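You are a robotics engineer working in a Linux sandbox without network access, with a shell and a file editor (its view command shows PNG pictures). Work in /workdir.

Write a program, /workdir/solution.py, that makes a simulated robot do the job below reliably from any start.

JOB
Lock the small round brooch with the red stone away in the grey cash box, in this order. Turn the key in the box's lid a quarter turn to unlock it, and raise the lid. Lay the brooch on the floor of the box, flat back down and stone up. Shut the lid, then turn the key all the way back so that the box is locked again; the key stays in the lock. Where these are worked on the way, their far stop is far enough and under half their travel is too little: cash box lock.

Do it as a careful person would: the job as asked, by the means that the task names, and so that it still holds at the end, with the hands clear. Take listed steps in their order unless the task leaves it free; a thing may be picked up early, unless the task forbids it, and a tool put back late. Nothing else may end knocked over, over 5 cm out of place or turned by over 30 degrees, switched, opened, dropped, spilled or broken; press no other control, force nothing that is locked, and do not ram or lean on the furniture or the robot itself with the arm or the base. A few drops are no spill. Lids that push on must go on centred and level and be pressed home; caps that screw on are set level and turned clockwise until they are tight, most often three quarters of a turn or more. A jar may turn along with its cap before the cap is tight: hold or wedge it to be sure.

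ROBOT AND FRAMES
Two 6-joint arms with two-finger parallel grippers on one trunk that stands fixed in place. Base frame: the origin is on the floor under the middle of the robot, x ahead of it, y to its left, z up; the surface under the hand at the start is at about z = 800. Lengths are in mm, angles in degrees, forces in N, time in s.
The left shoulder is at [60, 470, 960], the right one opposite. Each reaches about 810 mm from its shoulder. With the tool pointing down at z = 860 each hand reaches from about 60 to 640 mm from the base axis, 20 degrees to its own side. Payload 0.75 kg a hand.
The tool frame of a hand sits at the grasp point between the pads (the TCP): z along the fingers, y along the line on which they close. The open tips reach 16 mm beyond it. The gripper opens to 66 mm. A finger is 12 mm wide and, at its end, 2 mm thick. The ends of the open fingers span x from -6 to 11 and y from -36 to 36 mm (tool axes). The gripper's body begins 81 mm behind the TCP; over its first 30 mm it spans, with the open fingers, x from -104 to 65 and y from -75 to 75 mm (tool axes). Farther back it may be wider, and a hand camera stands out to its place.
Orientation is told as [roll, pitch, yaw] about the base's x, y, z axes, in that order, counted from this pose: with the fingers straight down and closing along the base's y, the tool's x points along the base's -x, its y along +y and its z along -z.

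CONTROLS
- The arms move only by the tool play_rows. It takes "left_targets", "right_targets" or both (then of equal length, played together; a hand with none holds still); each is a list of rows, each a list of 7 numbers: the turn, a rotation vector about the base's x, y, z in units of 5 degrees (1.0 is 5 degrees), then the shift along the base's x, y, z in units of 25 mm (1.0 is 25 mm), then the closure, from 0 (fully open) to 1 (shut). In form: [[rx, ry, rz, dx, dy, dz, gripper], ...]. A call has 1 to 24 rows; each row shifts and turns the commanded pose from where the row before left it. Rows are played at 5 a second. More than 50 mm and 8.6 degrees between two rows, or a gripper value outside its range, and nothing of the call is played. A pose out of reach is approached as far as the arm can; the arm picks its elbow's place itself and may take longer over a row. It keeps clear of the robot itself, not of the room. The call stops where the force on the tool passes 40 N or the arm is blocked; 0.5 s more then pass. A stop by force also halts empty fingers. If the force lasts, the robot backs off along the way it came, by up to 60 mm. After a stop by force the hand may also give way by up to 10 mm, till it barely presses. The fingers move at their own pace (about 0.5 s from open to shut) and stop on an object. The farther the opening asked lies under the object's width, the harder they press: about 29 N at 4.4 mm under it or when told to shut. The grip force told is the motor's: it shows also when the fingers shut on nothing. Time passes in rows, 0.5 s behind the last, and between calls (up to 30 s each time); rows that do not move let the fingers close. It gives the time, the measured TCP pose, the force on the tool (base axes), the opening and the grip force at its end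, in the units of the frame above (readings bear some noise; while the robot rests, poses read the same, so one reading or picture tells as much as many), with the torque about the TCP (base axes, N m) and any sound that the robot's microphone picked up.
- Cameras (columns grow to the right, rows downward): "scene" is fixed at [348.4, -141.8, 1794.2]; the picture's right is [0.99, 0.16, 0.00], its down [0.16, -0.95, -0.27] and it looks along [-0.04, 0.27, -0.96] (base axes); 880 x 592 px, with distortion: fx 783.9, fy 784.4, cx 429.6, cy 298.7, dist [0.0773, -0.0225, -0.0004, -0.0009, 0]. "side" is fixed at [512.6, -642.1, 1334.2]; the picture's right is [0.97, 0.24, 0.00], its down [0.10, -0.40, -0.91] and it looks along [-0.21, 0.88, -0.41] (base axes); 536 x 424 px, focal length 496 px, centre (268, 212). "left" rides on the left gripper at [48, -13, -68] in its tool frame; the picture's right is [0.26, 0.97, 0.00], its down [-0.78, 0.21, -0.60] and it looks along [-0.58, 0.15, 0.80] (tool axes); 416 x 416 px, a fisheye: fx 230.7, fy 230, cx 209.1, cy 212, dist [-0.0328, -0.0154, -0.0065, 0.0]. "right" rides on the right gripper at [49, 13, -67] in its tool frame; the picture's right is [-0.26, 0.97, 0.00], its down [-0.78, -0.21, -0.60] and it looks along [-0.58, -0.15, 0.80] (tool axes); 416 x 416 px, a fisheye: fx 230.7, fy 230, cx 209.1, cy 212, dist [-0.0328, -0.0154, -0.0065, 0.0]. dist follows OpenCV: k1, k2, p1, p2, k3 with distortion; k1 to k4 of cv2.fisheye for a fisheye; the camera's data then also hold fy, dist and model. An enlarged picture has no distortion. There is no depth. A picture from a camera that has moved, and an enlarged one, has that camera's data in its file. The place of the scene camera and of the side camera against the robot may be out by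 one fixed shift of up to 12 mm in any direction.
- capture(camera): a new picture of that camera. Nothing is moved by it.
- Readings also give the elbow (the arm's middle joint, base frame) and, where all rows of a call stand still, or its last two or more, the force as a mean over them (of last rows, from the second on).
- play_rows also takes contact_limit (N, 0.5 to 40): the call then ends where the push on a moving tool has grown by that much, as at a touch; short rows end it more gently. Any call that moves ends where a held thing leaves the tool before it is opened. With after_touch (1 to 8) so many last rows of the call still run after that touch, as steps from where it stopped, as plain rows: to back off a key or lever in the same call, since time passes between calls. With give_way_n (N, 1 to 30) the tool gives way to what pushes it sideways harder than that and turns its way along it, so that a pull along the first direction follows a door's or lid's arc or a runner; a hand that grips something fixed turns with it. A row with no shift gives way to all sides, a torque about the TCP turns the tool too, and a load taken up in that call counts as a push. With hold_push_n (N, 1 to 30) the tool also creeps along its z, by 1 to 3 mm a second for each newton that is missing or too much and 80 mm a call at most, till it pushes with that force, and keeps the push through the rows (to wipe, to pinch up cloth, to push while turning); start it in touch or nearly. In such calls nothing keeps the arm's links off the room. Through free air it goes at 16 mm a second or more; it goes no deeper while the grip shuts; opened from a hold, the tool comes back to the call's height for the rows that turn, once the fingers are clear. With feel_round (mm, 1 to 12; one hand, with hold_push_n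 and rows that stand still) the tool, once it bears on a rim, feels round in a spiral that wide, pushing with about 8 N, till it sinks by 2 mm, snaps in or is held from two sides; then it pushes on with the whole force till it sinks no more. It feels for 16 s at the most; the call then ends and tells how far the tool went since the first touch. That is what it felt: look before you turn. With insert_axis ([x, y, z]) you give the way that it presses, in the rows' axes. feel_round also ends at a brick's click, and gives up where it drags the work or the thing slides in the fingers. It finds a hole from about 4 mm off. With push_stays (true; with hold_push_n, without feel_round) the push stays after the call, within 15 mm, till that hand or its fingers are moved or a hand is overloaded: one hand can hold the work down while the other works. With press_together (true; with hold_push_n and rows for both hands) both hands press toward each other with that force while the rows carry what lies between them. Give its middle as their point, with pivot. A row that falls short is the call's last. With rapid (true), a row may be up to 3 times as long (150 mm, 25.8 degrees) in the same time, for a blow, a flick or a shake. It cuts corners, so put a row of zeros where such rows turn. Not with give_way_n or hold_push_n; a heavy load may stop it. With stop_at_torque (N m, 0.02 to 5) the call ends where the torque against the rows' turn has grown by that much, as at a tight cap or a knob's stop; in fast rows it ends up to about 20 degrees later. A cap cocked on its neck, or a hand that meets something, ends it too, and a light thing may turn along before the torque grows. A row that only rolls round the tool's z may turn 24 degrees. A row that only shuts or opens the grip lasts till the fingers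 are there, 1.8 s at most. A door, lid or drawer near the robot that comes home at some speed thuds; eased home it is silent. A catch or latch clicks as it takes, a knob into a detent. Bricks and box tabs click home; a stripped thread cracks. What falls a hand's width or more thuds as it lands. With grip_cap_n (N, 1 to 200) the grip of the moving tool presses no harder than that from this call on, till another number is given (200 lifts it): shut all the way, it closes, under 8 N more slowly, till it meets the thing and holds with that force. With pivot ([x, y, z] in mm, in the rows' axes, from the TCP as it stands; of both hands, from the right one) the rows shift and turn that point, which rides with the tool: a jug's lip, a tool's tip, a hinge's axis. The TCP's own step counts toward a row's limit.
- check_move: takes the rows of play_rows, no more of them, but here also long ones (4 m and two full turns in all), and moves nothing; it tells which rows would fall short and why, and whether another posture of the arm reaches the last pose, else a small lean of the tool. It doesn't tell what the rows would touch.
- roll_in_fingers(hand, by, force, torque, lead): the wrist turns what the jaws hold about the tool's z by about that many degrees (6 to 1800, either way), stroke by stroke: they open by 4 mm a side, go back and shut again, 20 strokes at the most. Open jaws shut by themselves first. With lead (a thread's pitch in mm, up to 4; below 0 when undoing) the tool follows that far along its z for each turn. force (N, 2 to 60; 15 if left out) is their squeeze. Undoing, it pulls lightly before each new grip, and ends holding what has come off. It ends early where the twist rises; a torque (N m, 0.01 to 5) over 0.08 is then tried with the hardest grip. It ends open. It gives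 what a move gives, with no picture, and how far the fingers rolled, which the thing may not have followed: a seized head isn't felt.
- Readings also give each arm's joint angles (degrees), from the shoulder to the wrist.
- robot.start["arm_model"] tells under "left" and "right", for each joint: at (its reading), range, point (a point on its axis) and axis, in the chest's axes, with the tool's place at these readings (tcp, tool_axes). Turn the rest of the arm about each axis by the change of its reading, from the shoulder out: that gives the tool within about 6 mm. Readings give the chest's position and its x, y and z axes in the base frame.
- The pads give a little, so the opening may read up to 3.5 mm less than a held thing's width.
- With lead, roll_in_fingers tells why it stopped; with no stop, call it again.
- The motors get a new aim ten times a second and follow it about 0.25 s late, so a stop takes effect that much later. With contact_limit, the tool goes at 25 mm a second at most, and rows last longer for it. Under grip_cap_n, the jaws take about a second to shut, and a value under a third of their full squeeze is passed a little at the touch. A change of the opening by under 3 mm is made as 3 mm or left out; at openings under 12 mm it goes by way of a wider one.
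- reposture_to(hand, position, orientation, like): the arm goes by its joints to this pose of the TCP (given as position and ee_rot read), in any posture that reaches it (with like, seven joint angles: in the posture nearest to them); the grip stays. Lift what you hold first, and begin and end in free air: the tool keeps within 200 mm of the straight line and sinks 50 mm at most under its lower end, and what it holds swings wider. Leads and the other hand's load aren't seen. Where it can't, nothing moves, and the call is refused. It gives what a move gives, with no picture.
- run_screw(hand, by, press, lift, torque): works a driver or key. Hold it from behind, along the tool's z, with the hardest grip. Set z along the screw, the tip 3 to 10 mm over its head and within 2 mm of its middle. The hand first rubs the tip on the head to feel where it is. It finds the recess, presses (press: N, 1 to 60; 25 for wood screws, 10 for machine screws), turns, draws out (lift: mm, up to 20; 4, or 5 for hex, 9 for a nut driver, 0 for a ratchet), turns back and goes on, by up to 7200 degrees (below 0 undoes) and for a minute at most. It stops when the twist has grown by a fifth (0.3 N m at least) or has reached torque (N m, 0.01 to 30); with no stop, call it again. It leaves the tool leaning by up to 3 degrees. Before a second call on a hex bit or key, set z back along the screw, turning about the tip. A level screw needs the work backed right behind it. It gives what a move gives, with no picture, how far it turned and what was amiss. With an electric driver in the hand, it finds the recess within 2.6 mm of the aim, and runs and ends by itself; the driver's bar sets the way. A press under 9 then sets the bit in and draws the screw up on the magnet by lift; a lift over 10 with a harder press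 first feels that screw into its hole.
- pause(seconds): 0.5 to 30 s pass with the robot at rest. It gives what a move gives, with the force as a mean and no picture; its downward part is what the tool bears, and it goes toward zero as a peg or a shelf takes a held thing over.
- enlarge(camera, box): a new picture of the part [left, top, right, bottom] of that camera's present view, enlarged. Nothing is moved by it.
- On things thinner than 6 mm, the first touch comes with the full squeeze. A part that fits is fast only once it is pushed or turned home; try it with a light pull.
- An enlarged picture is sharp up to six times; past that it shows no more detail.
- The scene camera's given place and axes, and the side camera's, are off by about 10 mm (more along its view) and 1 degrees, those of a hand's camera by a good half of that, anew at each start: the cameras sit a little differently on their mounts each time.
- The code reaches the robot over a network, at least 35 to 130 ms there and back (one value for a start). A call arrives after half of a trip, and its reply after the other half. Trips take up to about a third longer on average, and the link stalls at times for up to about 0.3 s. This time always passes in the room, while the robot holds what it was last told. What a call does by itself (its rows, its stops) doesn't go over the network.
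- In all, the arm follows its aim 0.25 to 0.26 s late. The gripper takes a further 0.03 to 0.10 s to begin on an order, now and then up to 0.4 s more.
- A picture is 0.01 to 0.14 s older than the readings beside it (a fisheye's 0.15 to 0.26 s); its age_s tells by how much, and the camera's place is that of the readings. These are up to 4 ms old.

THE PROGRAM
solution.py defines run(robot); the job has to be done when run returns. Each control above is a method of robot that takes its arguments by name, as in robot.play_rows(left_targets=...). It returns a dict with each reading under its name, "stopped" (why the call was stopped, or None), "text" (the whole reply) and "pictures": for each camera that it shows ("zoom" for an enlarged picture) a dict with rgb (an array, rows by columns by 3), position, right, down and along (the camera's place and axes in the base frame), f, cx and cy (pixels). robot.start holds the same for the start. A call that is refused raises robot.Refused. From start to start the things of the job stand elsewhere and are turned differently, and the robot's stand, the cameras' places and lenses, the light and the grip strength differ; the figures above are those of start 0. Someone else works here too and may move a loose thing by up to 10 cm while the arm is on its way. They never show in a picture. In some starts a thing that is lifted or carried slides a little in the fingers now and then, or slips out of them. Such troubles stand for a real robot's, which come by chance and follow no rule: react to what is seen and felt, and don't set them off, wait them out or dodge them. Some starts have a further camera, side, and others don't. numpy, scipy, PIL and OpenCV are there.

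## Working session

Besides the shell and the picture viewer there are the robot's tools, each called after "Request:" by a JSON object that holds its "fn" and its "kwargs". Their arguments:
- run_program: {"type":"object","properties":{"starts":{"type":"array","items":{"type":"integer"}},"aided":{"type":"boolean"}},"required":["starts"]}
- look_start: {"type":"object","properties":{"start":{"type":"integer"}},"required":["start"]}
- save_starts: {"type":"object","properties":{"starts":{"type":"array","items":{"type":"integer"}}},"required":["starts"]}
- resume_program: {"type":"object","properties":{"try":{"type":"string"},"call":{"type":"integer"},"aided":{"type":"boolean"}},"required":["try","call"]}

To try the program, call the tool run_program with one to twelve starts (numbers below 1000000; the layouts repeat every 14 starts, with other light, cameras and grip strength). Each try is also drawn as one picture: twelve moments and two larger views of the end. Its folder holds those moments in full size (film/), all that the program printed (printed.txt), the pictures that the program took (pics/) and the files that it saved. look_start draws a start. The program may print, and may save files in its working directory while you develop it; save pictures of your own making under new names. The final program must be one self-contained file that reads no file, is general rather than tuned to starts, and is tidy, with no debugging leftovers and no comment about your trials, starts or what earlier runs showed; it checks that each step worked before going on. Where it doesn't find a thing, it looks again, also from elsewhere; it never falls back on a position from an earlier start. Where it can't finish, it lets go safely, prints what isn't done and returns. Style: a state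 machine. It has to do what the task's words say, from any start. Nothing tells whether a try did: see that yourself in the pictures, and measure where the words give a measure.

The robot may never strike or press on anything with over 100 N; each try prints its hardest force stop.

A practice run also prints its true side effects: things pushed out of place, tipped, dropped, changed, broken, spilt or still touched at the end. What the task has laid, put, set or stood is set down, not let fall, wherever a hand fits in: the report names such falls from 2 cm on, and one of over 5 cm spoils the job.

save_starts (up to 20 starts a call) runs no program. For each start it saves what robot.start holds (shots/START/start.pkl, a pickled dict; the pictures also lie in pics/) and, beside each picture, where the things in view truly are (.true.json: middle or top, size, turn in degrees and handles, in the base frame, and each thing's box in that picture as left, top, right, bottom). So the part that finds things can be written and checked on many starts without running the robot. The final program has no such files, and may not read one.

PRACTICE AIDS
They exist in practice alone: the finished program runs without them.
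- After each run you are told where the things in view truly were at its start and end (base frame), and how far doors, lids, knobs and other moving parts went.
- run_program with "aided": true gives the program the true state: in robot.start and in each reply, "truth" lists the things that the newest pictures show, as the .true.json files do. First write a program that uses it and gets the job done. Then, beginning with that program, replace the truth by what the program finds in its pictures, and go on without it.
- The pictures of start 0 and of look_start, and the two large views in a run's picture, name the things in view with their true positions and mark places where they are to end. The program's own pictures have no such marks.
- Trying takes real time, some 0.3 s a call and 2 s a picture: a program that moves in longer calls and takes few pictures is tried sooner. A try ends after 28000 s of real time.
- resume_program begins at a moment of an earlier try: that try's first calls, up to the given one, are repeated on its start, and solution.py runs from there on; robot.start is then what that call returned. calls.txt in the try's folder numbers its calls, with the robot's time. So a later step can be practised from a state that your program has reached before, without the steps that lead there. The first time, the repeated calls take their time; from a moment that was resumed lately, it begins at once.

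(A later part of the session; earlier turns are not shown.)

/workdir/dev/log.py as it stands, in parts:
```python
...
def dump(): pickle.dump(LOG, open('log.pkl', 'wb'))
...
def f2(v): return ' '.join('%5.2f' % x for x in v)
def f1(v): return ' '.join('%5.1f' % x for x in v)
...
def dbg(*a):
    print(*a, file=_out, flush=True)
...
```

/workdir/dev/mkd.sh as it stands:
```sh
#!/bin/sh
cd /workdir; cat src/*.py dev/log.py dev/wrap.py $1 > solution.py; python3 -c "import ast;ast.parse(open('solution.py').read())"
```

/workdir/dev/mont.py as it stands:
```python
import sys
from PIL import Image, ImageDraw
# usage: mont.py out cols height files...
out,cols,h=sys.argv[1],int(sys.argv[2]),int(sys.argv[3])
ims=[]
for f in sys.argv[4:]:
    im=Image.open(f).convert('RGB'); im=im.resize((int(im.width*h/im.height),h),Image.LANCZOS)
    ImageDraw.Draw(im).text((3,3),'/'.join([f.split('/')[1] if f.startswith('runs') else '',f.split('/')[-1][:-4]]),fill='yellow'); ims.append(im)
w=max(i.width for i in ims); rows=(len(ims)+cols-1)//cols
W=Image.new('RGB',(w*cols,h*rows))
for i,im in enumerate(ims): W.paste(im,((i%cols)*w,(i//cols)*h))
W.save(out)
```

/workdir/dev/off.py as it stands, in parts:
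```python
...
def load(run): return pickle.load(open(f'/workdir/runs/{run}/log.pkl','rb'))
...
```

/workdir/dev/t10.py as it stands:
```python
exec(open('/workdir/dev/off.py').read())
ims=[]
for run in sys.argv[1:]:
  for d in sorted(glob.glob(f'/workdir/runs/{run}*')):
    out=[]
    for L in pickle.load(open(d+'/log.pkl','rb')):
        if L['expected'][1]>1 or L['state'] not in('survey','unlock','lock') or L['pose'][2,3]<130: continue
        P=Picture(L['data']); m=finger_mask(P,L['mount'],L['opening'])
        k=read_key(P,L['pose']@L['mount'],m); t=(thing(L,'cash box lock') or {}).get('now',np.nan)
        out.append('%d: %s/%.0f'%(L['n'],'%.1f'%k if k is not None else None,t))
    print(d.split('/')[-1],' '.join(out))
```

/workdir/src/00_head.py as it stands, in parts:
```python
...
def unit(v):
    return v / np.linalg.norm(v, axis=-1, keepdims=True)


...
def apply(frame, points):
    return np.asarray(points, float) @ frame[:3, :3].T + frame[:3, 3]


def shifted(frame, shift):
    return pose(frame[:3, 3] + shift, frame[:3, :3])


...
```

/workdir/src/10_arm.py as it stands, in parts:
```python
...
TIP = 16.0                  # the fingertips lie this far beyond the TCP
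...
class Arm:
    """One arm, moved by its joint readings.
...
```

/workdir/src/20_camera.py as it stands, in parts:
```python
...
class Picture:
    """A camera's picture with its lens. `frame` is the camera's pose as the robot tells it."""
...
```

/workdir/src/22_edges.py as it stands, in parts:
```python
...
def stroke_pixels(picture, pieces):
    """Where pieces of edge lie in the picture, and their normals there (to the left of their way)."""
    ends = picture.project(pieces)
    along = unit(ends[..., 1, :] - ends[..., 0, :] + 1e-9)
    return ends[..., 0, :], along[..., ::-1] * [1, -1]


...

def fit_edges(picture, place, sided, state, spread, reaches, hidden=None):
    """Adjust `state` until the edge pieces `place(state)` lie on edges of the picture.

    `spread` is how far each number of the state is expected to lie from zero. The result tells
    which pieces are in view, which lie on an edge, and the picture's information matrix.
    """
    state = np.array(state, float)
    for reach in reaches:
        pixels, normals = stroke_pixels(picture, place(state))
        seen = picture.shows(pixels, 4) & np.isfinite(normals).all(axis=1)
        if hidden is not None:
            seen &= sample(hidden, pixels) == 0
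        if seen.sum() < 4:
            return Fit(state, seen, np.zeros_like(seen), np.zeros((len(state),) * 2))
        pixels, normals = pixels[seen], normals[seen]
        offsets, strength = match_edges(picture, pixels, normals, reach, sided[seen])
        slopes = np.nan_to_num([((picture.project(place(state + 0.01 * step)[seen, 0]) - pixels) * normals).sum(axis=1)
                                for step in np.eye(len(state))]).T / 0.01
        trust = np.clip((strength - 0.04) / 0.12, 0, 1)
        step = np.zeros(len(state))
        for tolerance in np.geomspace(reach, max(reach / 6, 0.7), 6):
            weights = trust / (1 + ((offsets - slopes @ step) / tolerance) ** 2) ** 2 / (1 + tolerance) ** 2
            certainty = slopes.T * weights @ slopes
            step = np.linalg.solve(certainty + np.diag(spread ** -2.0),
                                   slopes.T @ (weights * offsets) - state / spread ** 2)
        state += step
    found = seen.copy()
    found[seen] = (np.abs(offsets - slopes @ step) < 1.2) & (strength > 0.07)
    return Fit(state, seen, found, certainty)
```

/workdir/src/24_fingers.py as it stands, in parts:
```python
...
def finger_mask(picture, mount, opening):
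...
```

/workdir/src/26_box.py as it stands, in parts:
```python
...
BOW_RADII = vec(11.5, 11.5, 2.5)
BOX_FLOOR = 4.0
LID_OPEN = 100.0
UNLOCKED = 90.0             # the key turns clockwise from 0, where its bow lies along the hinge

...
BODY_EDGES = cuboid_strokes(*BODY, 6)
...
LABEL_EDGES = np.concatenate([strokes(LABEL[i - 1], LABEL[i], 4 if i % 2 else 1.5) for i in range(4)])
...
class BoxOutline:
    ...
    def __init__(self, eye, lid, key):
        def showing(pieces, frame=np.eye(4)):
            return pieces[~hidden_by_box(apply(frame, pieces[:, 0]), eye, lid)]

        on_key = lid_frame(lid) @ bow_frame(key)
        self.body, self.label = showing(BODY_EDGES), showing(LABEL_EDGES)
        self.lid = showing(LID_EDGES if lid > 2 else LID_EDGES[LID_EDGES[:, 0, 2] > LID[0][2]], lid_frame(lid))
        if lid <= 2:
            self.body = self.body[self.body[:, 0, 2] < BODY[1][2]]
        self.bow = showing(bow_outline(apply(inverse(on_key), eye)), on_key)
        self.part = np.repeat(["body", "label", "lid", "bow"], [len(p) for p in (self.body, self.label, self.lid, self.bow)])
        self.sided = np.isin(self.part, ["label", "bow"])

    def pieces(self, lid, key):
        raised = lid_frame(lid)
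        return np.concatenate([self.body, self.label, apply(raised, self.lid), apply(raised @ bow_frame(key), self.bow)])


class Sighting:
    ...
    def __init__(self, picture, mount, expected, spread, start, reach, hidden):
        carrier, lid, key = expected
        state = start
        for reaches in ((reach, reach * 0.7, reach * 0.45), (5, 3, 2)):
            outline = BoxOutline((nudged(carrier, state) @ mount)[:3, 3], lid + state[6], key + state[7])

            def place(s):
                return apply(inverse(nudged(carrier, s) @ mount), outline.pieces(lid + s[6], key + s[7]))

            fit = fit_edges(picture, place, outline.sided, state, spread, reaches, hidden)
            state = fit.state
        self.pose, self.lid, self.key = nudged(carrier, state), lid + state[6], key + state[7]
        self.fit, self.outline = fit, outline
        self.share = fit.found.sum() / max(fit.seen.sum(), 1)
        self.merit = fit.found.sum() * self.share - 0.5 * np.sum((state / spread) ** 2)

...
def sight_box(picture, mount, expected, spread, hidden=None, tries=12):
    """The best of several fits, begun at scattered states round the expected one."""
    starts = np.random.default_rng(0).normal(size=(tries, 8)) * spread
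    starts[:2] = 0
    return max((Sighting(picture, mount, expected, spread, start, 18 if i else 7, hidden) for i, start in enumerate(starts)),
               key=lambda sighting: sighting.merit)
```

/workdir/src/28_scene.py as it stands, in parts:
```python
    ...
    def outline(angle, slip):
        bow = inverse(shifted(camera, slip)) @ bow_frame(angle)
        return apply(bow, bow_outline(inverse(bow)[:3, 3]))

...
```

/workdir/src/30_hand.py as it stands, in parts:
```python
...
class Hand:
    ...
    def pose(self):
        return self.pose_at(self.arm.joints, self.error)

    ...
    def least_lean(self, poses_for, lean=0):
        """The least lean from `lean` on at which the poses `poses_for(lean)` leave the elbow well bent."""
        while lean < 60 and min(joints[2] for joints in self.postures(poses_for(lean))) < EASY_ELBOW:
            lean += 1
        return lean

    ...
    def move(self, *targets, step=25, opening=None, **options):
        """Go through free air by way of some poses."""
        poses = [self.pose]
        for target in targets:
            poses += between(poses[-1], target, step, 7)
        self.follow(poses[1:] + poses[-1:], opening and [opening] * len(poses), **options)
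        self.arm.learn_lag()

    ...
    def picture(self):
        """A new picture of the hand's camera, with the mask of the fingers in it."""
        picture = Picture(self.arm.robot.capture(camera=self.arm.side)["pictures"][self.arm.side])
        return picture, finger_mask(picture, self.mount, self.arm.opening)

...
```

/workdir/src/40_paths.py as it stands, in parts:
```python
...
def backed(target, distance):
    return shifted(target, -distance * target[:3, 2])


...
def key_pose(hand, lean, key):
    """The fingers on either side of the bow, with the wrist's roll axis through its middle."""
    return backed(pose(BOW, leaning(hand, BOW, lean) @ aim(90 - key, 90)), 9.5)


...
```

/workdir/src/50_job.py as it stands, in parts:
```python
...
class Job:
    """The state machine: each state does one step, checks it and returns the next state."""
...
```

```bash
cd /workdir; cat > dev/sum.py <<'E'
import sys,glob,re
for run in sys.argv[1:]:
  for d in sorted(glob.glob(f'/workdir/runs/{run}_*'),key=lambda d:int(d.split('start')[1])):
    t=open(d+'/dbg.txt').read(); sh=[float(x) for x in re.findall(r'look\d+ \w+ +\d+ ([\d.]+)',t)]
    out=[d.split('/')[-1],'share min %.2f %.2f'%tuple(sorted(sh)[:2])]; st=''
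    for l in t.splitlines():
        w=l.split()
        if w[0]=='==': st=w[1]
        elif w[0]=='!!': out.append('[%s:%s]'%(st,'slip' if 'left the' in l else 'force' if 'force on' in l else 'reach' if 'reach' in l else re.sub(r'\W|None','',l.split('[')[1].split(']')[0])[:30]))
        elif w[0]=='SETBACK' and 'was stopped' not in l: out.append('[%s:%s]'%(st,' '.join(w[1:])[:40]))
        elif len(w)>1 and w[1]=='BAD': out.append(w[0]+'BAD')
        elif w[0]=='opening' and st in('pick_brooch','lay_brooch'): out.append('%s z%s o%s'%(st[:3],w[w.index('tips')+3],w[3]))
    zs=[float(x) for x in re.findall(r'bow +\S+ +\S+ +(\S+)',t)]; sq=[float(x) for x in re.findall(r'roll.* sq (\S+)',t)]
    if zs: out.append('bowz %.0f..%.0f sq %.0f'%(min(zs),max(zs),max(sq)))
    print(' '.join(out))
E
python3 dev/sum.py 018; python3 dev/t10.py 018 | cut -c1-150; grep -h -B3 -A3 'force on' runs/018_start19/dbg.txt | cut -c1-200
```

```text
018_start14 share min 0.78 0.78 pic z2.9 o41.6 lay z9.1 o55.4 bowz 9..14 sq 9
018_start15 share min 0.51 0.76 pic z2.5 o41.6 [pick_brooch:slip] pic z3.0 o42.0 lay z9.5 o56.0 [shut_lid:thud] [lock:reach] look025BAD [lock:the box is not as expected] [recover:reach] bowz 6..17 sq 8
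018_start16 share min 0.81 0.82 [unlock:the fingers are not centred on the key] pic z4.8 o42.9 [pick_brooch:slip] pic z3.6 o42.4 lay z16.7 o55.7 bowz 5..21 sq 7
018_start17 share min 0.80 0.82 pic z2.4 o43.6 lay z6.5 o56.4 bowz 6..13 sq 8
018_start19 share min 0.79 0.80 [pick_brooch:force] pic z2.3 o47.2 lay z10.1 o55.4 bowz 9..20 sq 14
018_start20 share min 0.74 0.74 pic z3.5 o43.4 lay z9.7 o56.0 bowz 1..12 sq 18
018_start21 share min 0.80 0.80 pic z3.3 o42.9 [pick_brooch:slip] pic z2.4 o42.1 lay z8.0 o56.2 bowz 7..15 sq 7
018_start22 share min 0.75 0.80 pic z5.8 o43.5 lay z8.5 o56.4 bowz 6..8 sq 8
018_start23 share min 0.78 0.82 pic z4.4 o42.6 lay z7.5 o55.7 [lock:slip] bowz 6..18 sq 23
018_start25 share min 0.75 0.77 pic z2.4 o41.6 lay z8.5 o55.6 bowz 10..18 sq 7
018_start26 share min 0.81 0.82 pic z5.2 o43.2 lay z9.2 o56.4 bowz 5..10 sq 20
018_start27 share min 0.35 0.52 [pick_brooch:force] pic z1.8 o43.5 lay z12.2 o56.4 look016BAD [shut_lid:the box is not as expected] [recover:thud] look017BAD [lock:pop] [lock:snap] [lock:the key can't be made out] [lock:the fingers are not centred on the key] [lock:the fingers are not centred on the key] [lock:the fingers are not centred on the key] [lock:the fingers are not centred on the key] look037BAD [lock:the box is not as expected] [lock:the fingers are not centred on the key] [lock:the fingers are not centred on the key] bowz 6..37 sq 8
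018_start14 1: 0.2/-0 2: 0.2/-0 4: 89.5/90 19: 90.0/90 21: -0.3/-0
018_start15 1: -1.3/-0 2: -4.0/-0 4: 91.0/90 23: 90.0/90 26: -1.8/-0
018_start16 1: 0.1/-0 2: 0.3/-0 4: -0.3/-0 5: -0.5/-0 7: 89.7/90 26: 90.5/90 28: -0.1/0
018_start17 1: -3.1/-0 2: -0.0/-0 4: 89.1/90 19: 89.8/90 21: 0.2/-0
018_start19 1: 0.1/-0 2: 0.0/-0 4: 89.5/90 19: 90.4/90 21: -1.5/-0
018_start20 1: 1.1/-0 2: 0.7/-0 4: 89.8/90 19: 90.3/90 21: -0.5/-0
018_start21 1: -1.7/-0 2: -2.0/-0 4: 88.9/90 22: 89.4/90 24: -0.7/-0
018_start22 1: -1.6/0 2: -4.1/0 4: 83.2/90 19: 84.5/90 21: -4.7/-0
018_start23 1: -2.1/0 2: -0.6/0 4: 89.6/90 19: 89.4/90 21: -1.3/-0
018_start25 1: -3.0/0 2: -5.4/0 4: 89.7/90 19: 89.7/90 21: -5.9/-0
018_start26 1: 0.6/-0 2: -0.3/-0 4: 89.2/90 21: 90.1/90 23: -0.5/-0
018_start27 1: -0.6/0 2: 0.1/0 4: 88.1/90 18: 89.5/90 19: 97.4/90 21: None/42 22: 35.5/42 23: 46.4/42 25: 35.6/42 26: 45.3/42 28: 36.3/42 29: 46.6/42 
  brooch [-172.  -77.    0.] true -171.0 -76.0   6.0
  look012 ok  233 0.90 at -177.0 -78.4  37.1 innov  -3.1   1.5  -3.3  -0.1  -0.7   0.1 lid 100.0 key 90.0? | lock 90.0 lid 100.0 box [501.0, -67.0] -90.0
  brooch [-175.5  -76.8    0. ] true -171.0 -76.0   6.0
  !! 94.1 ['stopped in row 2 (right hand): the force on the tool passed its limit at 40 N (the readings are from after the stop); the commanded pose is now the measured one', None] F  -1.7  -2.3  -1.6
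  opening 0.0 -> 47.2 sq 0.0 tips -175.8 -80.5   2.3 lean 12 q 54 22 110 -13 40 46
== lay_brooch 96.5
  look013 ok  107 0.84 at  -5.2 -29.0  96.3 innov   2.8  -0.1   1.4  -0.3   0.3  -0.1 lid 100.0 key 90.0? | lock 90.0 lid 100.0 box [501.0, -67.0] -90.0
```

```bash
cd /workdir; cat >> dev/wrap.py <<'E'
_trace = open('trace.txt', 'w'); _play = Arm.play
def play(self, commands, *a, **k):
    r = _play(self, commands, *a, **k); H = _last['job'].hand
    print('%5.1f' % self.reply['clock'], _last['state'][:6], 'n%2d' % len(commands), 'lead', f2(self.command_joints - self.joints), 'q', f2(self.joints[:3]), 'tips', f1(apply(H.pose, [0, 0, TIP])), 'F', ' '.join('%3.0f' % x for x in self.force), file=_trace, flush=True)
    return r
Arm.play = play
E
cat > dev/x1.py <<'E'
def _exp(self):
    hand, arm = self.hand, self.hand.arm; _last['state'] = 'exp'
    lean = hand.least_lean(lambda lean: [key_pose(hand, lean, UNLOCKED / 2)])
    p = backed(key_pose(hand, lean + 3, 45), 35)
    for dz in (25, -10):
        hand.move(shifted(p, [0, 0, dz])); hand.move(p, step=10)
        for i in range(4): arm.play([arm.command_joints] * 6)
    q = arm.joints.copy()
    for l2, l3 in ((-1.8, -.5), (-1.35, -.5), (-.9, -.5)):
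        for i in range(3): arm.play([q + [0, l2, l3, 0, 0, 0]] * 8)
    return None
Job.raise_lid = _exp
E
dev/mkd.sh dev/x1.py
```

```text
(no output)
```

Request:
{"fn": "run_program", "kwargs": {"starts": [16,23,25], "aided": true}}

```text
start 16: the program ran to its end; ended at 77 s after 47 calls; force stops 0; side effects: cash key was pushed out of place; picture: runs/019_start16/film.png
truly, at the start (base frame, mm): cash box lock middle [495.0, 72.0, 877.0], turned to -0.0 degrees (shut 0.0, open 90.0); cash box lid middle [548.0, 72.0, 878.0], turned to -0.0 degrees (shut 0.0, open 100.0); brooch middle [388.0, 10.0, 806.0], turned -134.0 degrees; cash box key middle [495.0, 72.0, 901.0], turned 90.0 degrees; stuffed envelope middle [450.0, -198.0, 812.0], turned -90.0 degrees; stuffed envelope middle [450.0, -198.0, 804.0], turned -90.0 degrees; moisture meter switch middle [450.0, 345.0, 833.0], slid to 0.0 (shut 0.0, open 22.0); moisture meter middle [469.0, 304.0, 812.0], turned -70.0 degrees; cash box middle [550.0, 72.0, 830.0], turned -90.0 degrees
truly, at the end (base frame, mm): cash box lock middle [496.0, 72.0, 877.0], turned to 90.0 degrees (shut 0.0, open 90.0); cash box lid middle [549.0, 72.0, 878.0], turned to -0.0 degrees (shut 0.0, open 100.0); brooch middle [388.0, 10.0, 806.0], turned -134.0 degrees; cash box key middle [496.0, 72.0, 901.0], turned 0.0 degrees; cash box middle [551.0, 72.0, 830.0], turned -90.0 degrees; moisture meter middle [469.0, 304.0, 812.0], turned -70.0 degrees; moisture meter switch middle [450.0, 345.0, 833.0], slid to 0.0 (shut 0.0, open 22.0); stuffed envelope middle [450.0, -198.0, 812.0], turned -90.0 degrees; stuffed envelope middle [450.0, -198.0, 804.0], turned -90.0 degrees; stored box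 middle [730.0, 452.0, 950.0], turned 90.0 degrees
truly, parts that move: cash box lock turns from 0 (shut) to 90 (open) degrees: -0 at the start, -0 to 90 on the way, 90 at the end; cash box lid turns from 0 (shut) to 100 (open) degrees: -0 at the start, -0 to -0 on the way, -0 at the end; moisture meter switch slides from 0 (shut) to 22 (open) mm: 0 at the start, 0 to 0 on the way, 0 at the end

start 23: the program ran to its end; ended at 72 s after 47 calls; force stops 0; side effects: cash key was pushed out of place; picture: runs/019_start23/film.png
truly, at the start (base frame, mm): cash box lock middle [445.0, -115.0, 877.0], turned to 0.0 degrees (shut 0.0, open 90.0); cash box lid middle [498.0, -115.0, 878.0], turned to -0.0 degrees (shut 0.0, open 100.0); brooch middle [359.0, -101.0, 806.0], turned 93.0 degrees; cash box key middle [445.0, -115.0, 901.0], turned 90.0 degrees; stuffed envelope middle [400.0, -385.0, 812.0], turned -90.0 degrees; stuffed envelope middle [400.0, -385.0, 804.0], turned -90.0 degrees; cash box middle [500.0, -115.0, 830.0], turned -90.0 degrees
truly, at the end (base frame, mm): cash box lock middle [445.0, -115.0, 877.0], turned to 90.0 degrees (shut 0.0, open 90.0); cash box lid middle [498.0, -115.0, 878.0], turned to -0.0 degrees (shut 0.0, open 100.0); brooch middle [359.0, -101.0, 806.0], turned 93.0 degrees; cash box key middle [445.0, -115.0, 901.0], turned 0.0 degrees; cash box middle [500.0, -115.0, 830.0], turned -90.0 degrees; moisture meter middle [419.0, 117.0, 812.0], turned -70.0 degrees; moisture meter switch middle [400.0, 158.0, 833.0], slid to 0.0 (shut 0.0, open 22.0); stuffed envelope middle [400.0, -385.0, 812.0], turned -90.0 degrees; stuffed envelope middle [400.0, -385.0, 804.0], turned -90.0 degrees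; stored box middle [680.0, 265.0, 950.0], turned 90.0 degrees; duster middle [697.0, -398.0, 801.0], its own corners [[792.0, -485.0, 801.0], [785.0, -308.0, 801.0], [608.0, -313.0, 801.0], [614.0, -490.0, 801.0]], 100% lying open; stored box middle [680.0, 265.0, 850.0], turned -90.0 degrees
truly, parts that move: cash box lock turns from 0 (shut) to 90 (open) degrees: 0 at the start, 0 to 90 on the way, 90 at the end; cash box lid turns from 0 (shut) to 100 (open) degrees: -0 at the start, -0 to -0 on the way, -0 at the end; moisture meter switch slides from 0 (shut) to 22 (open) mm: 0 at the start, 0 to 0 on the way, 0 at the end

start 25: the program ran to its end; ended at 78 s after 47 calls; force stops 0; side effects: cash key was pushed out of place; picture: runs/019_start25/film.png
truly, at the start (base frame, mm): cash box lock middle [477.0, -30.0, 877.0], turned to 0.0 degrees (shut 0.0, open 90.0); cash box lid middle [530.0, -30.0, 878.0], turned to -0.0 degrees (shut 0.0, open 100.0); brooch middle [322.0, -35.0, 806.0], turned -95.0 degrees; cash box key middle [477.0, -30.0, 901.0], turned 90.0 degrees; moisture meter switch middle [432.0, 243.0, 833.0], slid to 0.0 (shut 0.0, open 22.0); moisture meter middle [451.0, 202.0, 812.0], turned -70.0 degrees; stuffed envelope middle [432.0, -300.0, 812.0], turned -90.0 degrees; stuffed envelope middle [432.0, -300.0, 804.0], turned -90.0 degrees; cash box middle [532.0, -30.0, 830.0], turned -90.0 degrees
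truly, at the end (base frame, mm): cash box lock middle [478.0, -28.0, 877.0], turned to 90.0 degrees (shut 0.0, open 90.0); cash box lid middle [531.0, -29.0, 878.0], turned to -0.0 degrees (shut 0.0, open 100.0); brooch middle [322.0, -35.0, 806.0], turned -95.0 degrees; cash box key middle [478.0, -28.0, 901.0], turned 0.0 degrees; cash box middle [533.0, -29.0, 830.0], turned -90.0 degrees; moisture meter middle [451.0, 202.0, 812.0], turned -70.0 degrees; moisture meter switch middle [432.0, 243.0, 833.0], slid to 0.0 (shut 0.0, open 22.0); stuffed envelope middle [432.0, -300.0, 812.0], turned -90.0 degrees; stuffed envelope middle [432.0, -300.0, 804.0], turned -90.0 degrees; stored box middle [712.0, 350.0, 950.0], turned 90.0 degrees; stored box middle [712.0, 350.0, 850.0], turned -90.0 degrees
truly, parts that move: cash box lock turns from 0 (shut) to 90 (open) degrees: 0 at the start, 0 to 90 on the way, 90 at the end; cash box lid turns from 0 (shut) to 100 (open) degrees: -0 at the start, -0 to 0.1 on the way, -0 at the end; moisture meter switch slides from 0 (shut) to 22 (open) mm: 0 at the start, 0 to 0 on the way, 0 at the end
```

```bash
cd /workdir; for s in 16 23 25; do echo $s; awk '{printf "%s %s %s |",$1,substr($2,1,1),($3=="n"?$4:$3); for(i=1;i<=NF;i++){ if($i=="lead")printf " %s %s %s %s %s |",$(i+1),$(i+2),$(i+3),$(i+4),$(i+5); if($i=="q")printf " %s %s |",$(i+2),$(i+3); if($i=="tips")printf " %s %s %s\n",$(i+1),$(i+2),$(i+3)}}' runs/019_start$s/trace.txt | tail -n +3; done
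```

```text
16
13.9 u 5 | 0.18 -0.40 -0.30 0.02 -0.18 | 49.49 40.48 | -53.2 0.5 97.8
15.3 u 2 | 0.04 -0.45 -0.30 -0.02 0.10 | 49.53 40.47 | -55.9 -1.8 97.3
16.3 u 2 | 0.03 -0.42 -0.53 -0.12 0.01 | 49.51 40.70 | -54.8 -1.0 96.4
17.4 u 2 | -0.08 -2.44 -1.14 -0.06 0.44 | 49.30 40.79 | -54.4 -0.9 98.1
18.6 u 3 | -0.07 -1.87 -1.00 0.08 0.31 | 49.29 40.65 | -53.9 -0.5 98.9
21.1 u 6 | -0.05 -1.87 -0.90 0.08 0.21 | 49.29 40.55 | -53.8 -0.4 99.4
23.5 u 6 | -0.05 -1.80 -0.35 -0.13 -0.14 | 49.22 40.00 | -53.7 -1.5 103.1
25.3 u 6 | -0.02 -1.77 -0.80 -0.18 0.34 | 49.19 40.45 | -53.5 -1.5 101.1
27.2 u 6 | -0.00 -1.67 -0.70 -0.26 0.24 | 49.09 40.35 | -53.5 -1.7 102.6
28.2 u 2 | -0.01 -1.76 -0.44 -0.21 0.01 | 49.19 40.09 | -53.6 -1.6 103.0
29.3 u 2 | -0.01 -1.76 -0.46 -0.24 0.05 | 49.19 40.11 | -53.6 -1.8 102.9
30.3 u 2 | -0.04 -1.78 -0.41 -0.18 0.02 | 49.20 40.06 | -53.6 -1.8 103.0
31.4 u 2 | -0.04 -1.70 -0.54 -0.20 0.15 | 49.12 40.19 | -53.5 -2.0 103.2
32.4 u 2 | -0.02 -1.68 -0.55 -0.25 0.16 | 49.10 40.20 | -53.5 -2.0 103.3
33.6 u 3 | -0.05 -1.75 -0.15 -0.05 -0.20 | 49.17 39.80 | -53.5 -2.1 104.7
36.0 u 8 | -0.11 -0.99 0.40 0.03 -0.50 | 49.29 33.42 | -56.6 1.2 136.6
38.6 e 8 | 0.11 -2.63 -0.44 -0.31 -0.01 | 45.10 37.60 | -57.7 4.4 156.4
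40.1 e 4 | 0.24 -2.62 -0.22 -0.28 -0.08 | 44.06 43.58 | -57.4 3.2 135.5
41.9 e 6 | 0.20 -2.59 -0.22 -0.17 -0.11 | 44.03 43.58 | -57.5 3.3 135.8
43.8 e 6 | 0.20 -2.45 -0.49 -0.17 0.01 | 43.88 43.85 | -57.8 3.5 135.8
45.6 e 6 | 0.19 -2.33 -0.64 -0.17 0.15 | 43.76 44.00 | -57.9 3.4 136.2
47.4 e 6 | 0.20 -2.36 -0.50 -0.18 0.04 | 43.80 43.86 | -57.8 3.4 136.6
48.5 e 2 | 0.20 -0.79 -0.00 0.05 -0.33 | 43.79 45.64 | -58.3 3.0 127.3
49.5 e 2 | 0.19 -0.50 -0.61 0.05 -0.10 | 43.77 44.08 | -58.6 3.1 135.6
51.4 e 6 | 0.17 -0.50 -0.53 0.05 -0.18 | 43.78 44.00 | -58.7 3.0 136.0
53.2 e 6 | 0.17 -0.46 -0.60 0.03 -0.05 | 43.73 44.08 | -58.6 2.8 136.1
55.0 e 6 | 0.18 -0.53 -0.43 0.03 -0.15 | 43.81 43.90 | -58.4 2.7 136.3
56.9 e 6 | 0.16 -0.58 -0.34 0.03 -0.19 | 43.85 43.81 | -58.4 2.5 136.3
59.1 e 8 | 0.04 -1.84 0.23 -0.09 -0.69 | 43.89 43.09 | -58.4 2.6 139.7
61.4 e 8 | 0.05 -1.78 0.20 -0.10 -0.63 | 43.83 43.11 | -58.2 2.6 140.2
63.6 e 8 | 0.08 -1.81 0.32 -0.10 -0.71 | 43.87 42.99 | -58.0 2.7 140.5
65.9 e 8 | 0.08 -1.33 -0.16 -0.12 -0.06 | 43.84 43.48 | -57.4 2.1 138.4
68.1 e 8 | 0.08 -1.42 -0.04 -0.11 -0.19 | 43.93 43.35 | -57.5 2.2 138.1
70.3 e 8 | 0.08 -1.40 -0.13 -0.11 -0.13 | 43.90 43.44 | -57.6 2.2 137.9
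72.6 e 8 | 0.07 -0.94 -0.16 -0.10 -0.31 | 43.89 43.48 | -58.1 2.8 137.7
74.8 e 8 | 0.09 -0.99 -0.05 -0.10 -0.37 | 43.94 43.36 | -57.9 2.8 137.8
77.1 e 8 | 0.11 -1.02 0.03 -0.10 -0.41 | 43.97 43.29 | -57.7 2.9 137.9
23
11.9 u 5 | 0.09 -0.30 -0.00 0.21 -0.13 | 36.97 62.96 | -55.7 2.0 98.8
13.1 u 2 | 0.06 -0.30 -0.58 -0.21 0.62 | 36.96 63.54 | -56.3 -1.8 96.1
14.0 u 2 | -0.11 -0.25 -1.24 0.16 0.51 | 36.90 62.96 | -55.0 -0.9 99.6
15.0 u 2 | -0.08 -0.35 -0.88 0.18 -0.01 | 37.00 62.59 | -53.3 1.2 100.6
16.0 u 2 | -0.07 -0.38 -0.82 0.09 0.53 | 37.03 62.54 | -55.0 0.4 100.6
17.1 u 3 | -0.07 -0.81 -0.78 -0.04 0.18 | 37.02 62.49 | -56.2 0.1 101.0
19.3 u 6 | -0.07 -0.88 -0.69 -0.04 0.14 | 37.07 62.40 | -56.0 0.2 101.0
21.1 u 6 | 0.02 -0.93 -0.56 0.02 0.18 | 37.12 62.28 | -54.9 -0.1 101.2
22.9 u 6 | 0.06 -0.91 -0.58 -0.00 0.20 | 37.11 62.30 | -54.7 -0.4 101.2
24.8 u 6 | 0.07 -0.92 -0.62 0.06 0.23 | 37.11 62.34 | -54.6 -0.7 100.9
25.8 u 2 | 0.08 -0.93 -0.60 0.03 0.20 | 37.13 62.32 | -54.6 -0.7 100.9
26.8 u 2 | 0.08 -0.79 -0.83 0.08 0.33 | 36.99 62.55 | -54.8 -1.1 101.0
27.8 u 2 | 0.06 -0.83 -0.76 0.18 0.26 | 37.02 62.48 | -54.7 -1.2 101.0
28.7 u 2 | 0.06 -0.82 -0.79 0.21 0.29 | 37.01 62.50 | -54.6 -1.3 101.0
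29.9 u 3 | 0.05 -0.82 -0.79 0.10 0.32 | 37.01 62.51 | -54.6 -1.2 101.0
31.9 u 7 | 0.18 -2.51 -0.86 -0.00 0.20 | 36.11 57.45 | -55.3 0.7 135.5
34.4 e 8 | -0.10 -2.57 -0.12 0.12 0.02 | 32.33 59.57 | -56.2 -1.4 158.3
35.7 e 4 | -0.00 -0.32 0.16 -0.06 -0.28 | 32.71 63.25 | -55.9 -1.1 135.7
37.5 e 6 | 0.01 -0.22 -0.11 -0.06 -0.12 | 32.61 63.52 | -56.2 -1.5 135.2
39.3 e 6 | 0.02 -0.34 -0.06 -0.05 -0.15 | 32.73 63.47 | -56.1 -1.5 134.4
41.0 e 6 | 0.02 -0.42 -0.01 -0.05 -0.21 | 32.80 63.43 | -56.2 -1.7 133.9
42.8 e 6 | 0.02 -0.37 -0.23 -0.05 -0.04 | 32.76 63.65 | -56.4 -1.9 133.2
43.8 e 2 | 0.25 -0.24 -0.13 -0.19 -0.12 | 32.88 65.26 | -56.6 -1.4 123.7
45.0 e 3 | 0.20 -2.68 -0.63 -0.05 0.15 | 32.79 63.31 | -55.5 -0.6 134.7
46.7 e 6 | 0.20 -2.56 -0.67 -0.07 0.26 | 32.67 63.34 | -55.3 -0.3 135.6
48.5 e 6 | 0.20 -2.51 -0.52 -0.07 0.07 | 32.62 63.19 | -55.4 -0.3 136.8
50.3 e 6 | 0.17 -2.49 -0.37 -0.07 -0.00 | 32.60 63.05 | -55.3 0.1 137.8
52.0 e 6 | 0.18 -2.47 -0.25 -0.07 -0.04 | 32.58 62.92 | -55.0 0.3 138.6
54.2 e 8 | -0.01 -1.70 -0.37 -0.00 -0.13 | 32.48 62.80 | -55.0 0.4 140.2
56.4 e 8 | -0.02 -1.76 -0.20 -0.01 -0.14 | 32.54 62.62 | -54.5 1.0 140.6
58.6 e 8 | 0.00 -1.63 -0.30 -0.01 -0.07 | 32.41 62.73 | -54.5 0.8 141.2
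60.7 e 8 | 0.01 -1.17 -0.35 -0.02 0.17 | 32.40 62.77 | -54.0 1.2 141.1
62.9 e 8 | 0.01 -1.17 -0.33 -0.02 0.15 | 32.40 62.76 | -54.0 1.2 141.2
65.1 e 8 | 0.01 -1.16 -0.30 -0.02 0.12 | 32.40 62.73 | -54.0 1.2 141.4
67.2 e 8 | 0.01 -0.81 -0.26 -0.01 -0.13 | 32.49 62.69 | -54.5 0.7 140.7
69.4 e 8 | -0.00 -0.82 -0.24 -0.01 -0.14 | 32.51 62.66 | -54.5 0.8 140.7
71.6 e 8 | -0.01 -0.81 -0.27 -0.01 -0.13 | 32.49 62.69 | -54.6 0.8 140.7
25
14.2 u 5 | -0.22 0.39 -1.47 0.23 0.67 | 49.28 41.09 | -55.2 -0.8 96.8
15.5 u 2 | -0.13 -0.02 -1.44 0.06 0.33 | 49.69 41.06 | -53.9 0.5 92.8
16.7 u 3 | 0.15 -0.09 -1.73 0.00 0.60 | 49.76 39.94 | -54.7 0.1 97.8
17.8 u 2 | 0.14 -0.24 -1.12 0.01 -0.14 | 49.91 39.33 | -54.0 1.3 99.6
19.0 u 3 | 0.06 -0.90 0.12 -0.02 -0.53 | 49.98 38.09 | -52.0 3.5 105.9
21.3 u 6 | -0.00 -1.02 0.29 -0.08 -0.55 | 50.11 37.93 | -52.6 4.2 105.5
23.2 u 6 | -0.02 -1.12 -0.12 0.20 -0.13 | 50.20 38.33 | -51.9 3.7 102.3
25.0 u 6 | 0.14 -1.35 0.31 0.25 -0.36 | 50.44 37.90 | -50.1 2.6 102.3
26.8 u 6 | 0.29 -1.41 -0.62 0.31 0.32 | 50.50 38.84 | -49.4 0.7 96.6
27.9 u 2 | 0.31 -1.49 -0.31 0.21 -0.09 | 50.57 38.52 | -49.8 0.4 97.4
28.9 u 2 | 0.31 -1.29 -0.71 0.22 0.19 | 50.38 38.92 | -49.9 0.2 97.3
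30.1 u 2 | 0.29 -1.35 -0.70 0.27 0.18 | 50.44 38.91 | -50.0 0.2 96.7
31.6 u 2 | 0.23 -1.33 -0.45 0.15 0.02 | 50.41 38.67 | -50.5 1.1 98.3
32.6 u 2 | 0.19 -1.45 -0.30 0.30 -0.12 | 50.53 38.52 | -50.5 0.9 97.8
33.9 u 3 | 0.05 -1.27 -0.58 0.06 0.05 | 50.35 38.80 | -50.8 1.0 98.2
35.9 u 7 | 0.21 -2.94 -0.27 -0.12 -0.23 | 48.74 35.44 | -59.2 -4.6 131.0
38.5 e 8 | -0.06 -3.14 -0.05 0.11 -0.11 | 45.00 37.71 | -57.2 -5.0 158.0
39.9 e 4 | 0.30 -3.20 0.30 -0.03 -0.47 | 44.11 43.75 | -58.8 -4.7 135.1
41.8 e 6 | 0.32 -3.03 0.07 -0.13 -0.29 | 43.94 43.98 | -59.0 -4.7 135.6
43.6 e 6 | 0.32 -3.02 0.13 -0.13 -0.38 | 43.92 43.92 | -59.1 -4.7 136.1
45.4 e 6 | 0.30 -3.02 0.20 -0.13 -0.44 | 43.93 43.85 | -59.2 -4.6 136.4
47.2 e 6 | 0.28 -2.81 -0.15 -0.11 -0.20 | 43.72 44.20 | -59.4 -4.7 136.7
48.5 e 2 | -0.13 -1.04 1.17 -0.00 -0.43 | 45.43 45.23 | -60.5 0.1 114.2
50.1 e 4 | -0.19 -4.09 1.18 0.14 -0.95 | 44.94 41.25 | -55.3 1.4 141.3
52.0 e 6 | -0.15 -4.15 1.50 0.14 -1.12 | 45.00 40.93 | -54.7 1.4 142.5
53.8 e 6 | -0.11 -4.03 1.42 0.04 -1.04 | 44.88 41.01 | -54.7 1.5 143.2
55.6 e 6 | -0.08 -4.00 1.52 0.04 -1.08 | 44.85 40.91 | -54.3 1.4 144.1
57.5 e 6 | -0.08 -3.87 1.37 0.04 -0.96 | 44.71 41.07 | -54.3 1.3 144.7
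59.7 e 8 | 0.01 -1.62 0.29 0.05 -0.37 | 44.54 40.27 | -53.2 2.0 151.1
62.0 e 8 | -0.00 -1.72 0.57 0.06 -0.55 | 44.64 39.99 | -53.1 2.2 151.6
64.2 e 8 | -0.02 -1.71 0.54 0.07 -0.44 | 44.62 40.03 | -53.0 2.6 151.7
66.4 e 8 | -0.03 -1.16 -0.16 0.16 -0.04 | 44.52 40.72 | -53.5 1.9 148.8
68.6 e 8 | -0.05 -1.22 -0.01 0.16 -0.13 | 44.58 40.57 | -53.4 2.1 149.0
70.9 e 8 | -0.06 -1.25 0.05 0.16 -0.16 | 44.61 40.52 | -53.4 2.2 149.0
73.1 e 8 | -0.01 -1.01 -0.44 -0.10 0.06 | 44.82 41.01 | -54.4 1.9 144.0
75.3 e 8 | -0.01 -1.00 -0.46 -0.10 0.08 | 44.82 41.03 | -54.4 1.9 143.9
77.6 e 8 | -0.04 -1.01 -0.47 0.01 0.08 | 44.82 41.03 | -54.3 1.8 143.8
```

```bash
cd /workdir; grep -H 'look' runs/018_*/dbg.txt | awk '{print $5,$1,$2,$4}' | sort -n | head -14 | tr '\n' ';'; python3 dev/mont.py dev/m.png 3 500 runs/018_start27/look016.jpg $(grep -H 'look.* ok' runs/018_*/dbg.txt | grep -v start27| awk '{sub("dbg.txt:","",$1);print $5,$1 $2".jpg"}' | sort -n | head -5 | cut -d' ' -f2)
```

```text
0.35 runs/018_start27/dbg.txt: look017 110;0.51 runs/018_start15/dbg.txt: look025 75;0.52 runs/018_start27/dbg.txt: look037 92;0.69 runs/018_start27/dbg.txt: look016 227;0.74 runs/018_start20/dbg.txt: look009 108;0.74 runs/018_start20/dbg.txt: look016 243;0.74 runs/018_start27/dbg.txt: look021 128;0.75 runs/018_start22/dbg.txt: look008 175;0.75 runs/018_start25/dbg.txt: look008 182;0.76 runs/018_start15/dbg.txt: look008 202;0.77 runs/018_start25/dbg.txt: look014 86;0.78 runs/018_start14/dbg.txt: look009 93;0.78 runs/018_start14/dbg.txt: look011 277;0.78 runs/018_start23/dbg.txt: look016 243;
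```

View /workdir/dev/m.png

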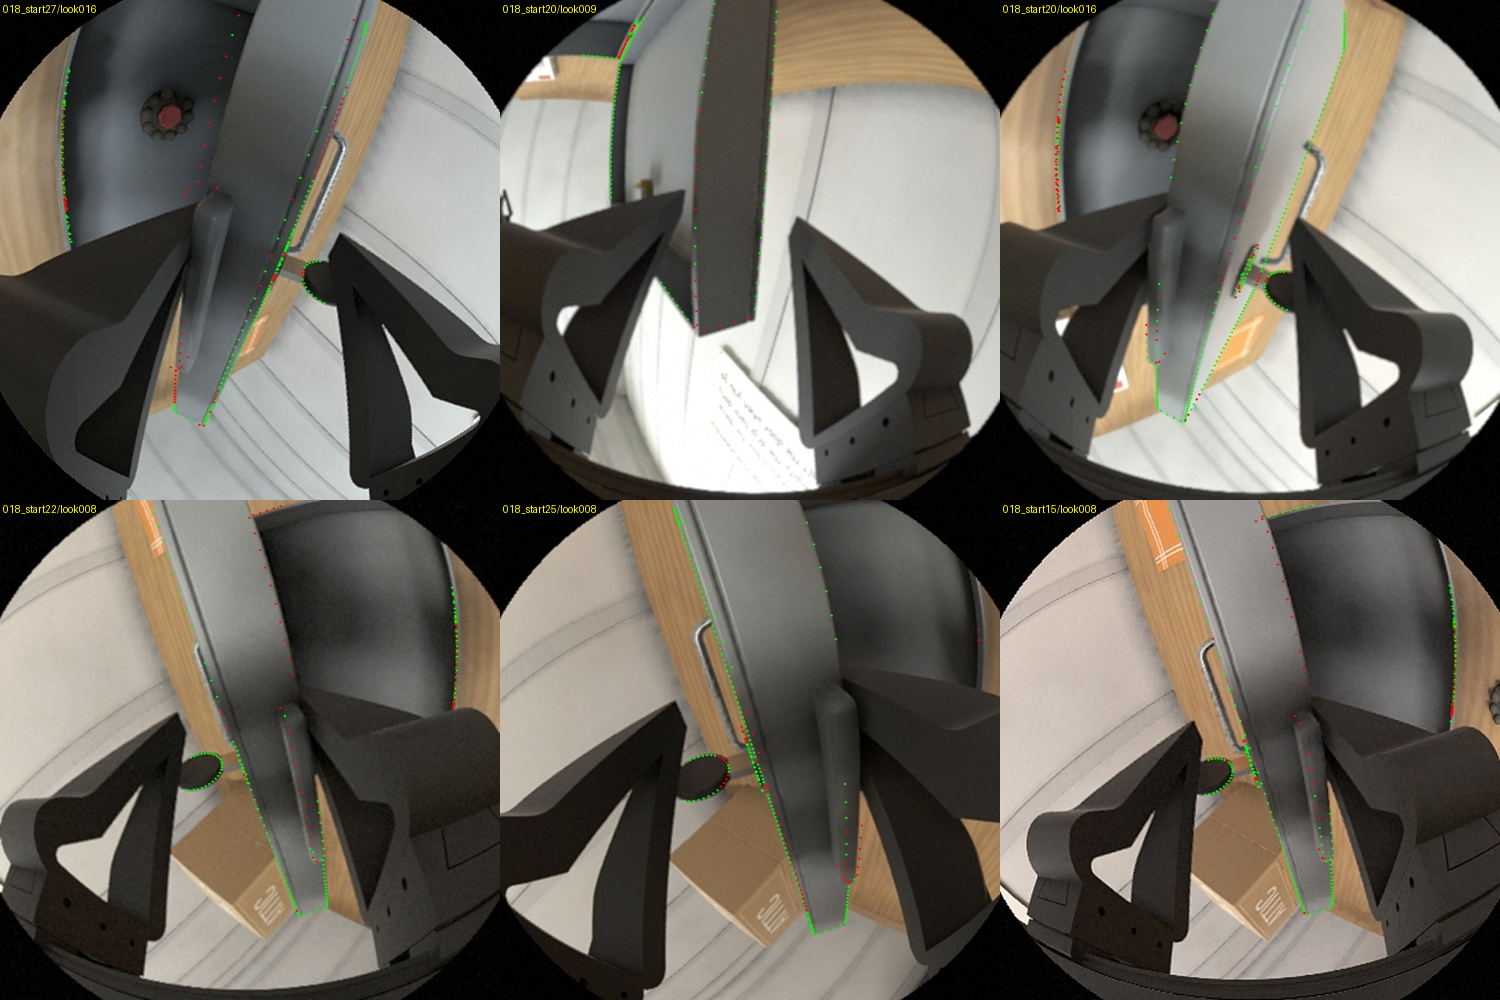

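```bash
cd /workdir; python3 - <<'E'
s=open('src/22_edges.py').read()
s=s.replace("def fit_edges(picture, place, sided, state, spread, reaches, hidden=None):","def fit_edges(picture, place, sided, state, spread, reaches, hidden=None, rounding=0.0):")
s=s.replace('''    `spread` is how far each number of the state is expected to lie from zero. The result tells
    which pieces are in view, which lie on an edge, and the picture's information matrix.
''','''    `spread` is how far each number of the state is expected to lie from zero, `rounding` how far
    an edge may lie from its piece. The result tells which pieces are in view, which lie on an
    edge, and the picture's information matrix.
''')
s=s.replace('''        pixels, normals = stroke_pixels(picture, place(state))
''','''        pieces = place(state)
        pixels, normals = stroke_pixels(picture, pieces)
''')
s=s.replace('''        trust = np.clip((strength - 0.04) / 0.12, 0, 1)
''','''        slack = np.hypot(1, rounding * picture.focal[0] / np.linalg.norm(pieces[seen, 0], axis=1))
        offsets, slopes = offsets / slack, slopes / slack[:, None]
        trust = np.clip((strength - 0.04) / 0.12, 0, 1)
''')
open('src/22_edges.py','w').write(s)
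s=open('src/26_box.py').read()
s=s.replace("state, spread, reaches, hidden)\n","state, spread, reaches, hidden, ROUNDING)\n")
s=s.replace("BOX_FLOOR = 4.0\n","BOX_FLOOR = 4.0\nROUNDING = 0.4              # of the box's edges\n")
s=s.replace('''        self.body, self.label = showing(BODY_EDGES), showing(LABEL_EDGES)
''','''        self.body = showing(BODY_EDGES)
        self.label = showing(LABEL_EDGES[unit(eye - LABEL_EDGES[:, 0])[:, 0] < -0.2])
''')
open('src/26_box.py','w').write(s)
E
cat > dev/t12.py <<'E'
exec(open('/workdir/dev/off.py').read())
from multiprocessing import Pool
cv2.setNumThreads(1)
def one(d):
    out=[]
    for L in pickle.load(open(d+'/log.pkl','rb'))[:20]:
        P=Picture(L['data']); m=finger_mask(P,L['mount'],L['opening']); e=L['expected']
        S=sight_box(P,L['mount'],e,L['spread'],m,8)
        W=sight_box(P,L['mount'],(e[0],0 if e[1]>5 else 100,e[2]),np.r_[L['spread'][:6],.01,5],m,8)
        lid=lambda S:S.fit.found[S.outline.part=='lid'].sum()/max(1,S.fit.seen[S.outline.part=='lid'].sum())
        out.append((d[-2:],L['n'],L['state'],e[1],S.share,W.share,S.fit.found.sum(),W.fit.found.sum(),np.linalg.norm(S.pose[:3,3]-L['pose'][:3,3]),lid(S),lid(W)))
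    return out
R=sum(Pool(2).map(one,sorted(glob.glob('/workdir/runs/018_*'))),[])
pickle.dump(R,open('/tmp/R.pkl','wb'))
import collections
G=collections.defaultdict(list)
for r in R: G[r[2],r[3]].append(r[4:])
for k,v in G.items():
    v=np.array(v); print(k,len(v),'right',f2(np.sort(v[:,0])[:3]),'wrong',f2(np.sort(v[:,1])[-3:]),'n',v[:,2].min(),'dev',f1(np.sort(v[:,4])[-2:]))
E
time OMP_NUM_THREADS=1 python3 dev/t12.py
```

```text
('survey', 0.0) 14 right  0.84  0.93  0.93 wrong  0.56  0.58  0.60 n 229.0 dev   0.2   0.3
('unlock', 0) 38 right  0.84  0.87  0.88 wrong  0.56  0.57  0.72 n 118.0 dev   0.2   0.4
('raise_lid', 0) 24 right  0.87  0.88  0.91 wrong  0.64  0.65  0.69 n 168.0 dev   0.5   3.3
('raise_lid', 28.0) 12 right  0.89  0.89  0.90 wrong  0.57  0.57  0.57 n 249.0 dev   1.0   1.2
('raise_lid', 42) 12 right  0.79  0.88  0.88 wrong  0.71  0.73  0.77 n 119.0 dev   2.3   6.9
('raise_lid', 100.0) 24 right  0.80  0.81  0.81 wrong  0.72  0.80  0.82 n 79.0 dev   3.7   3.9
('pick_brooch', 100.0) 34 right  0.80  0.81  0.81 wrong  0.47  0.47  0.47 n 144.0 dev   1.5   4.2
('lay_brooch', 100.0) 23 right  0.77  0.79  0.81 wrong  0.56  0.58  0.60 n 76.0 dev   2.4   2.4
('shut_lid', 100.0) 11 right  0.89  0.89  0.89 wrong  0.65  0.66  0.67 n 145.0 dev   0.8   1.6
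('shut_lid', 32.0) 11 right  0.88  0.88  0.89 wrong  0.62  0.64  0.67 n 173.0 dev   3.0   3.2
('shut_lid', 28.0) 9 right  0.88  0.90  0.90 wrong  0.53  0.60  0.62 n 243.0 dev   0.7   0.7
('shut_lid', 0) 8 right  0.88  0.90  0.92 wrong  0.29  0.29  0.29 n 249.0 dev   0.2   0.4
('lock', 0) 16 right  0.92  0.92  0.93 wrong  0.60  0.66  0.68 n 210.0 dev   0.1   0.3
('survey', 100.0) 4 right  0.44  0.83  0.84 wrong  0.53  0.57  0.99 n 110.0 dev   3.3  15.5
real	0m37.287s
user	1m13.509s
sys	0m0.169s
```

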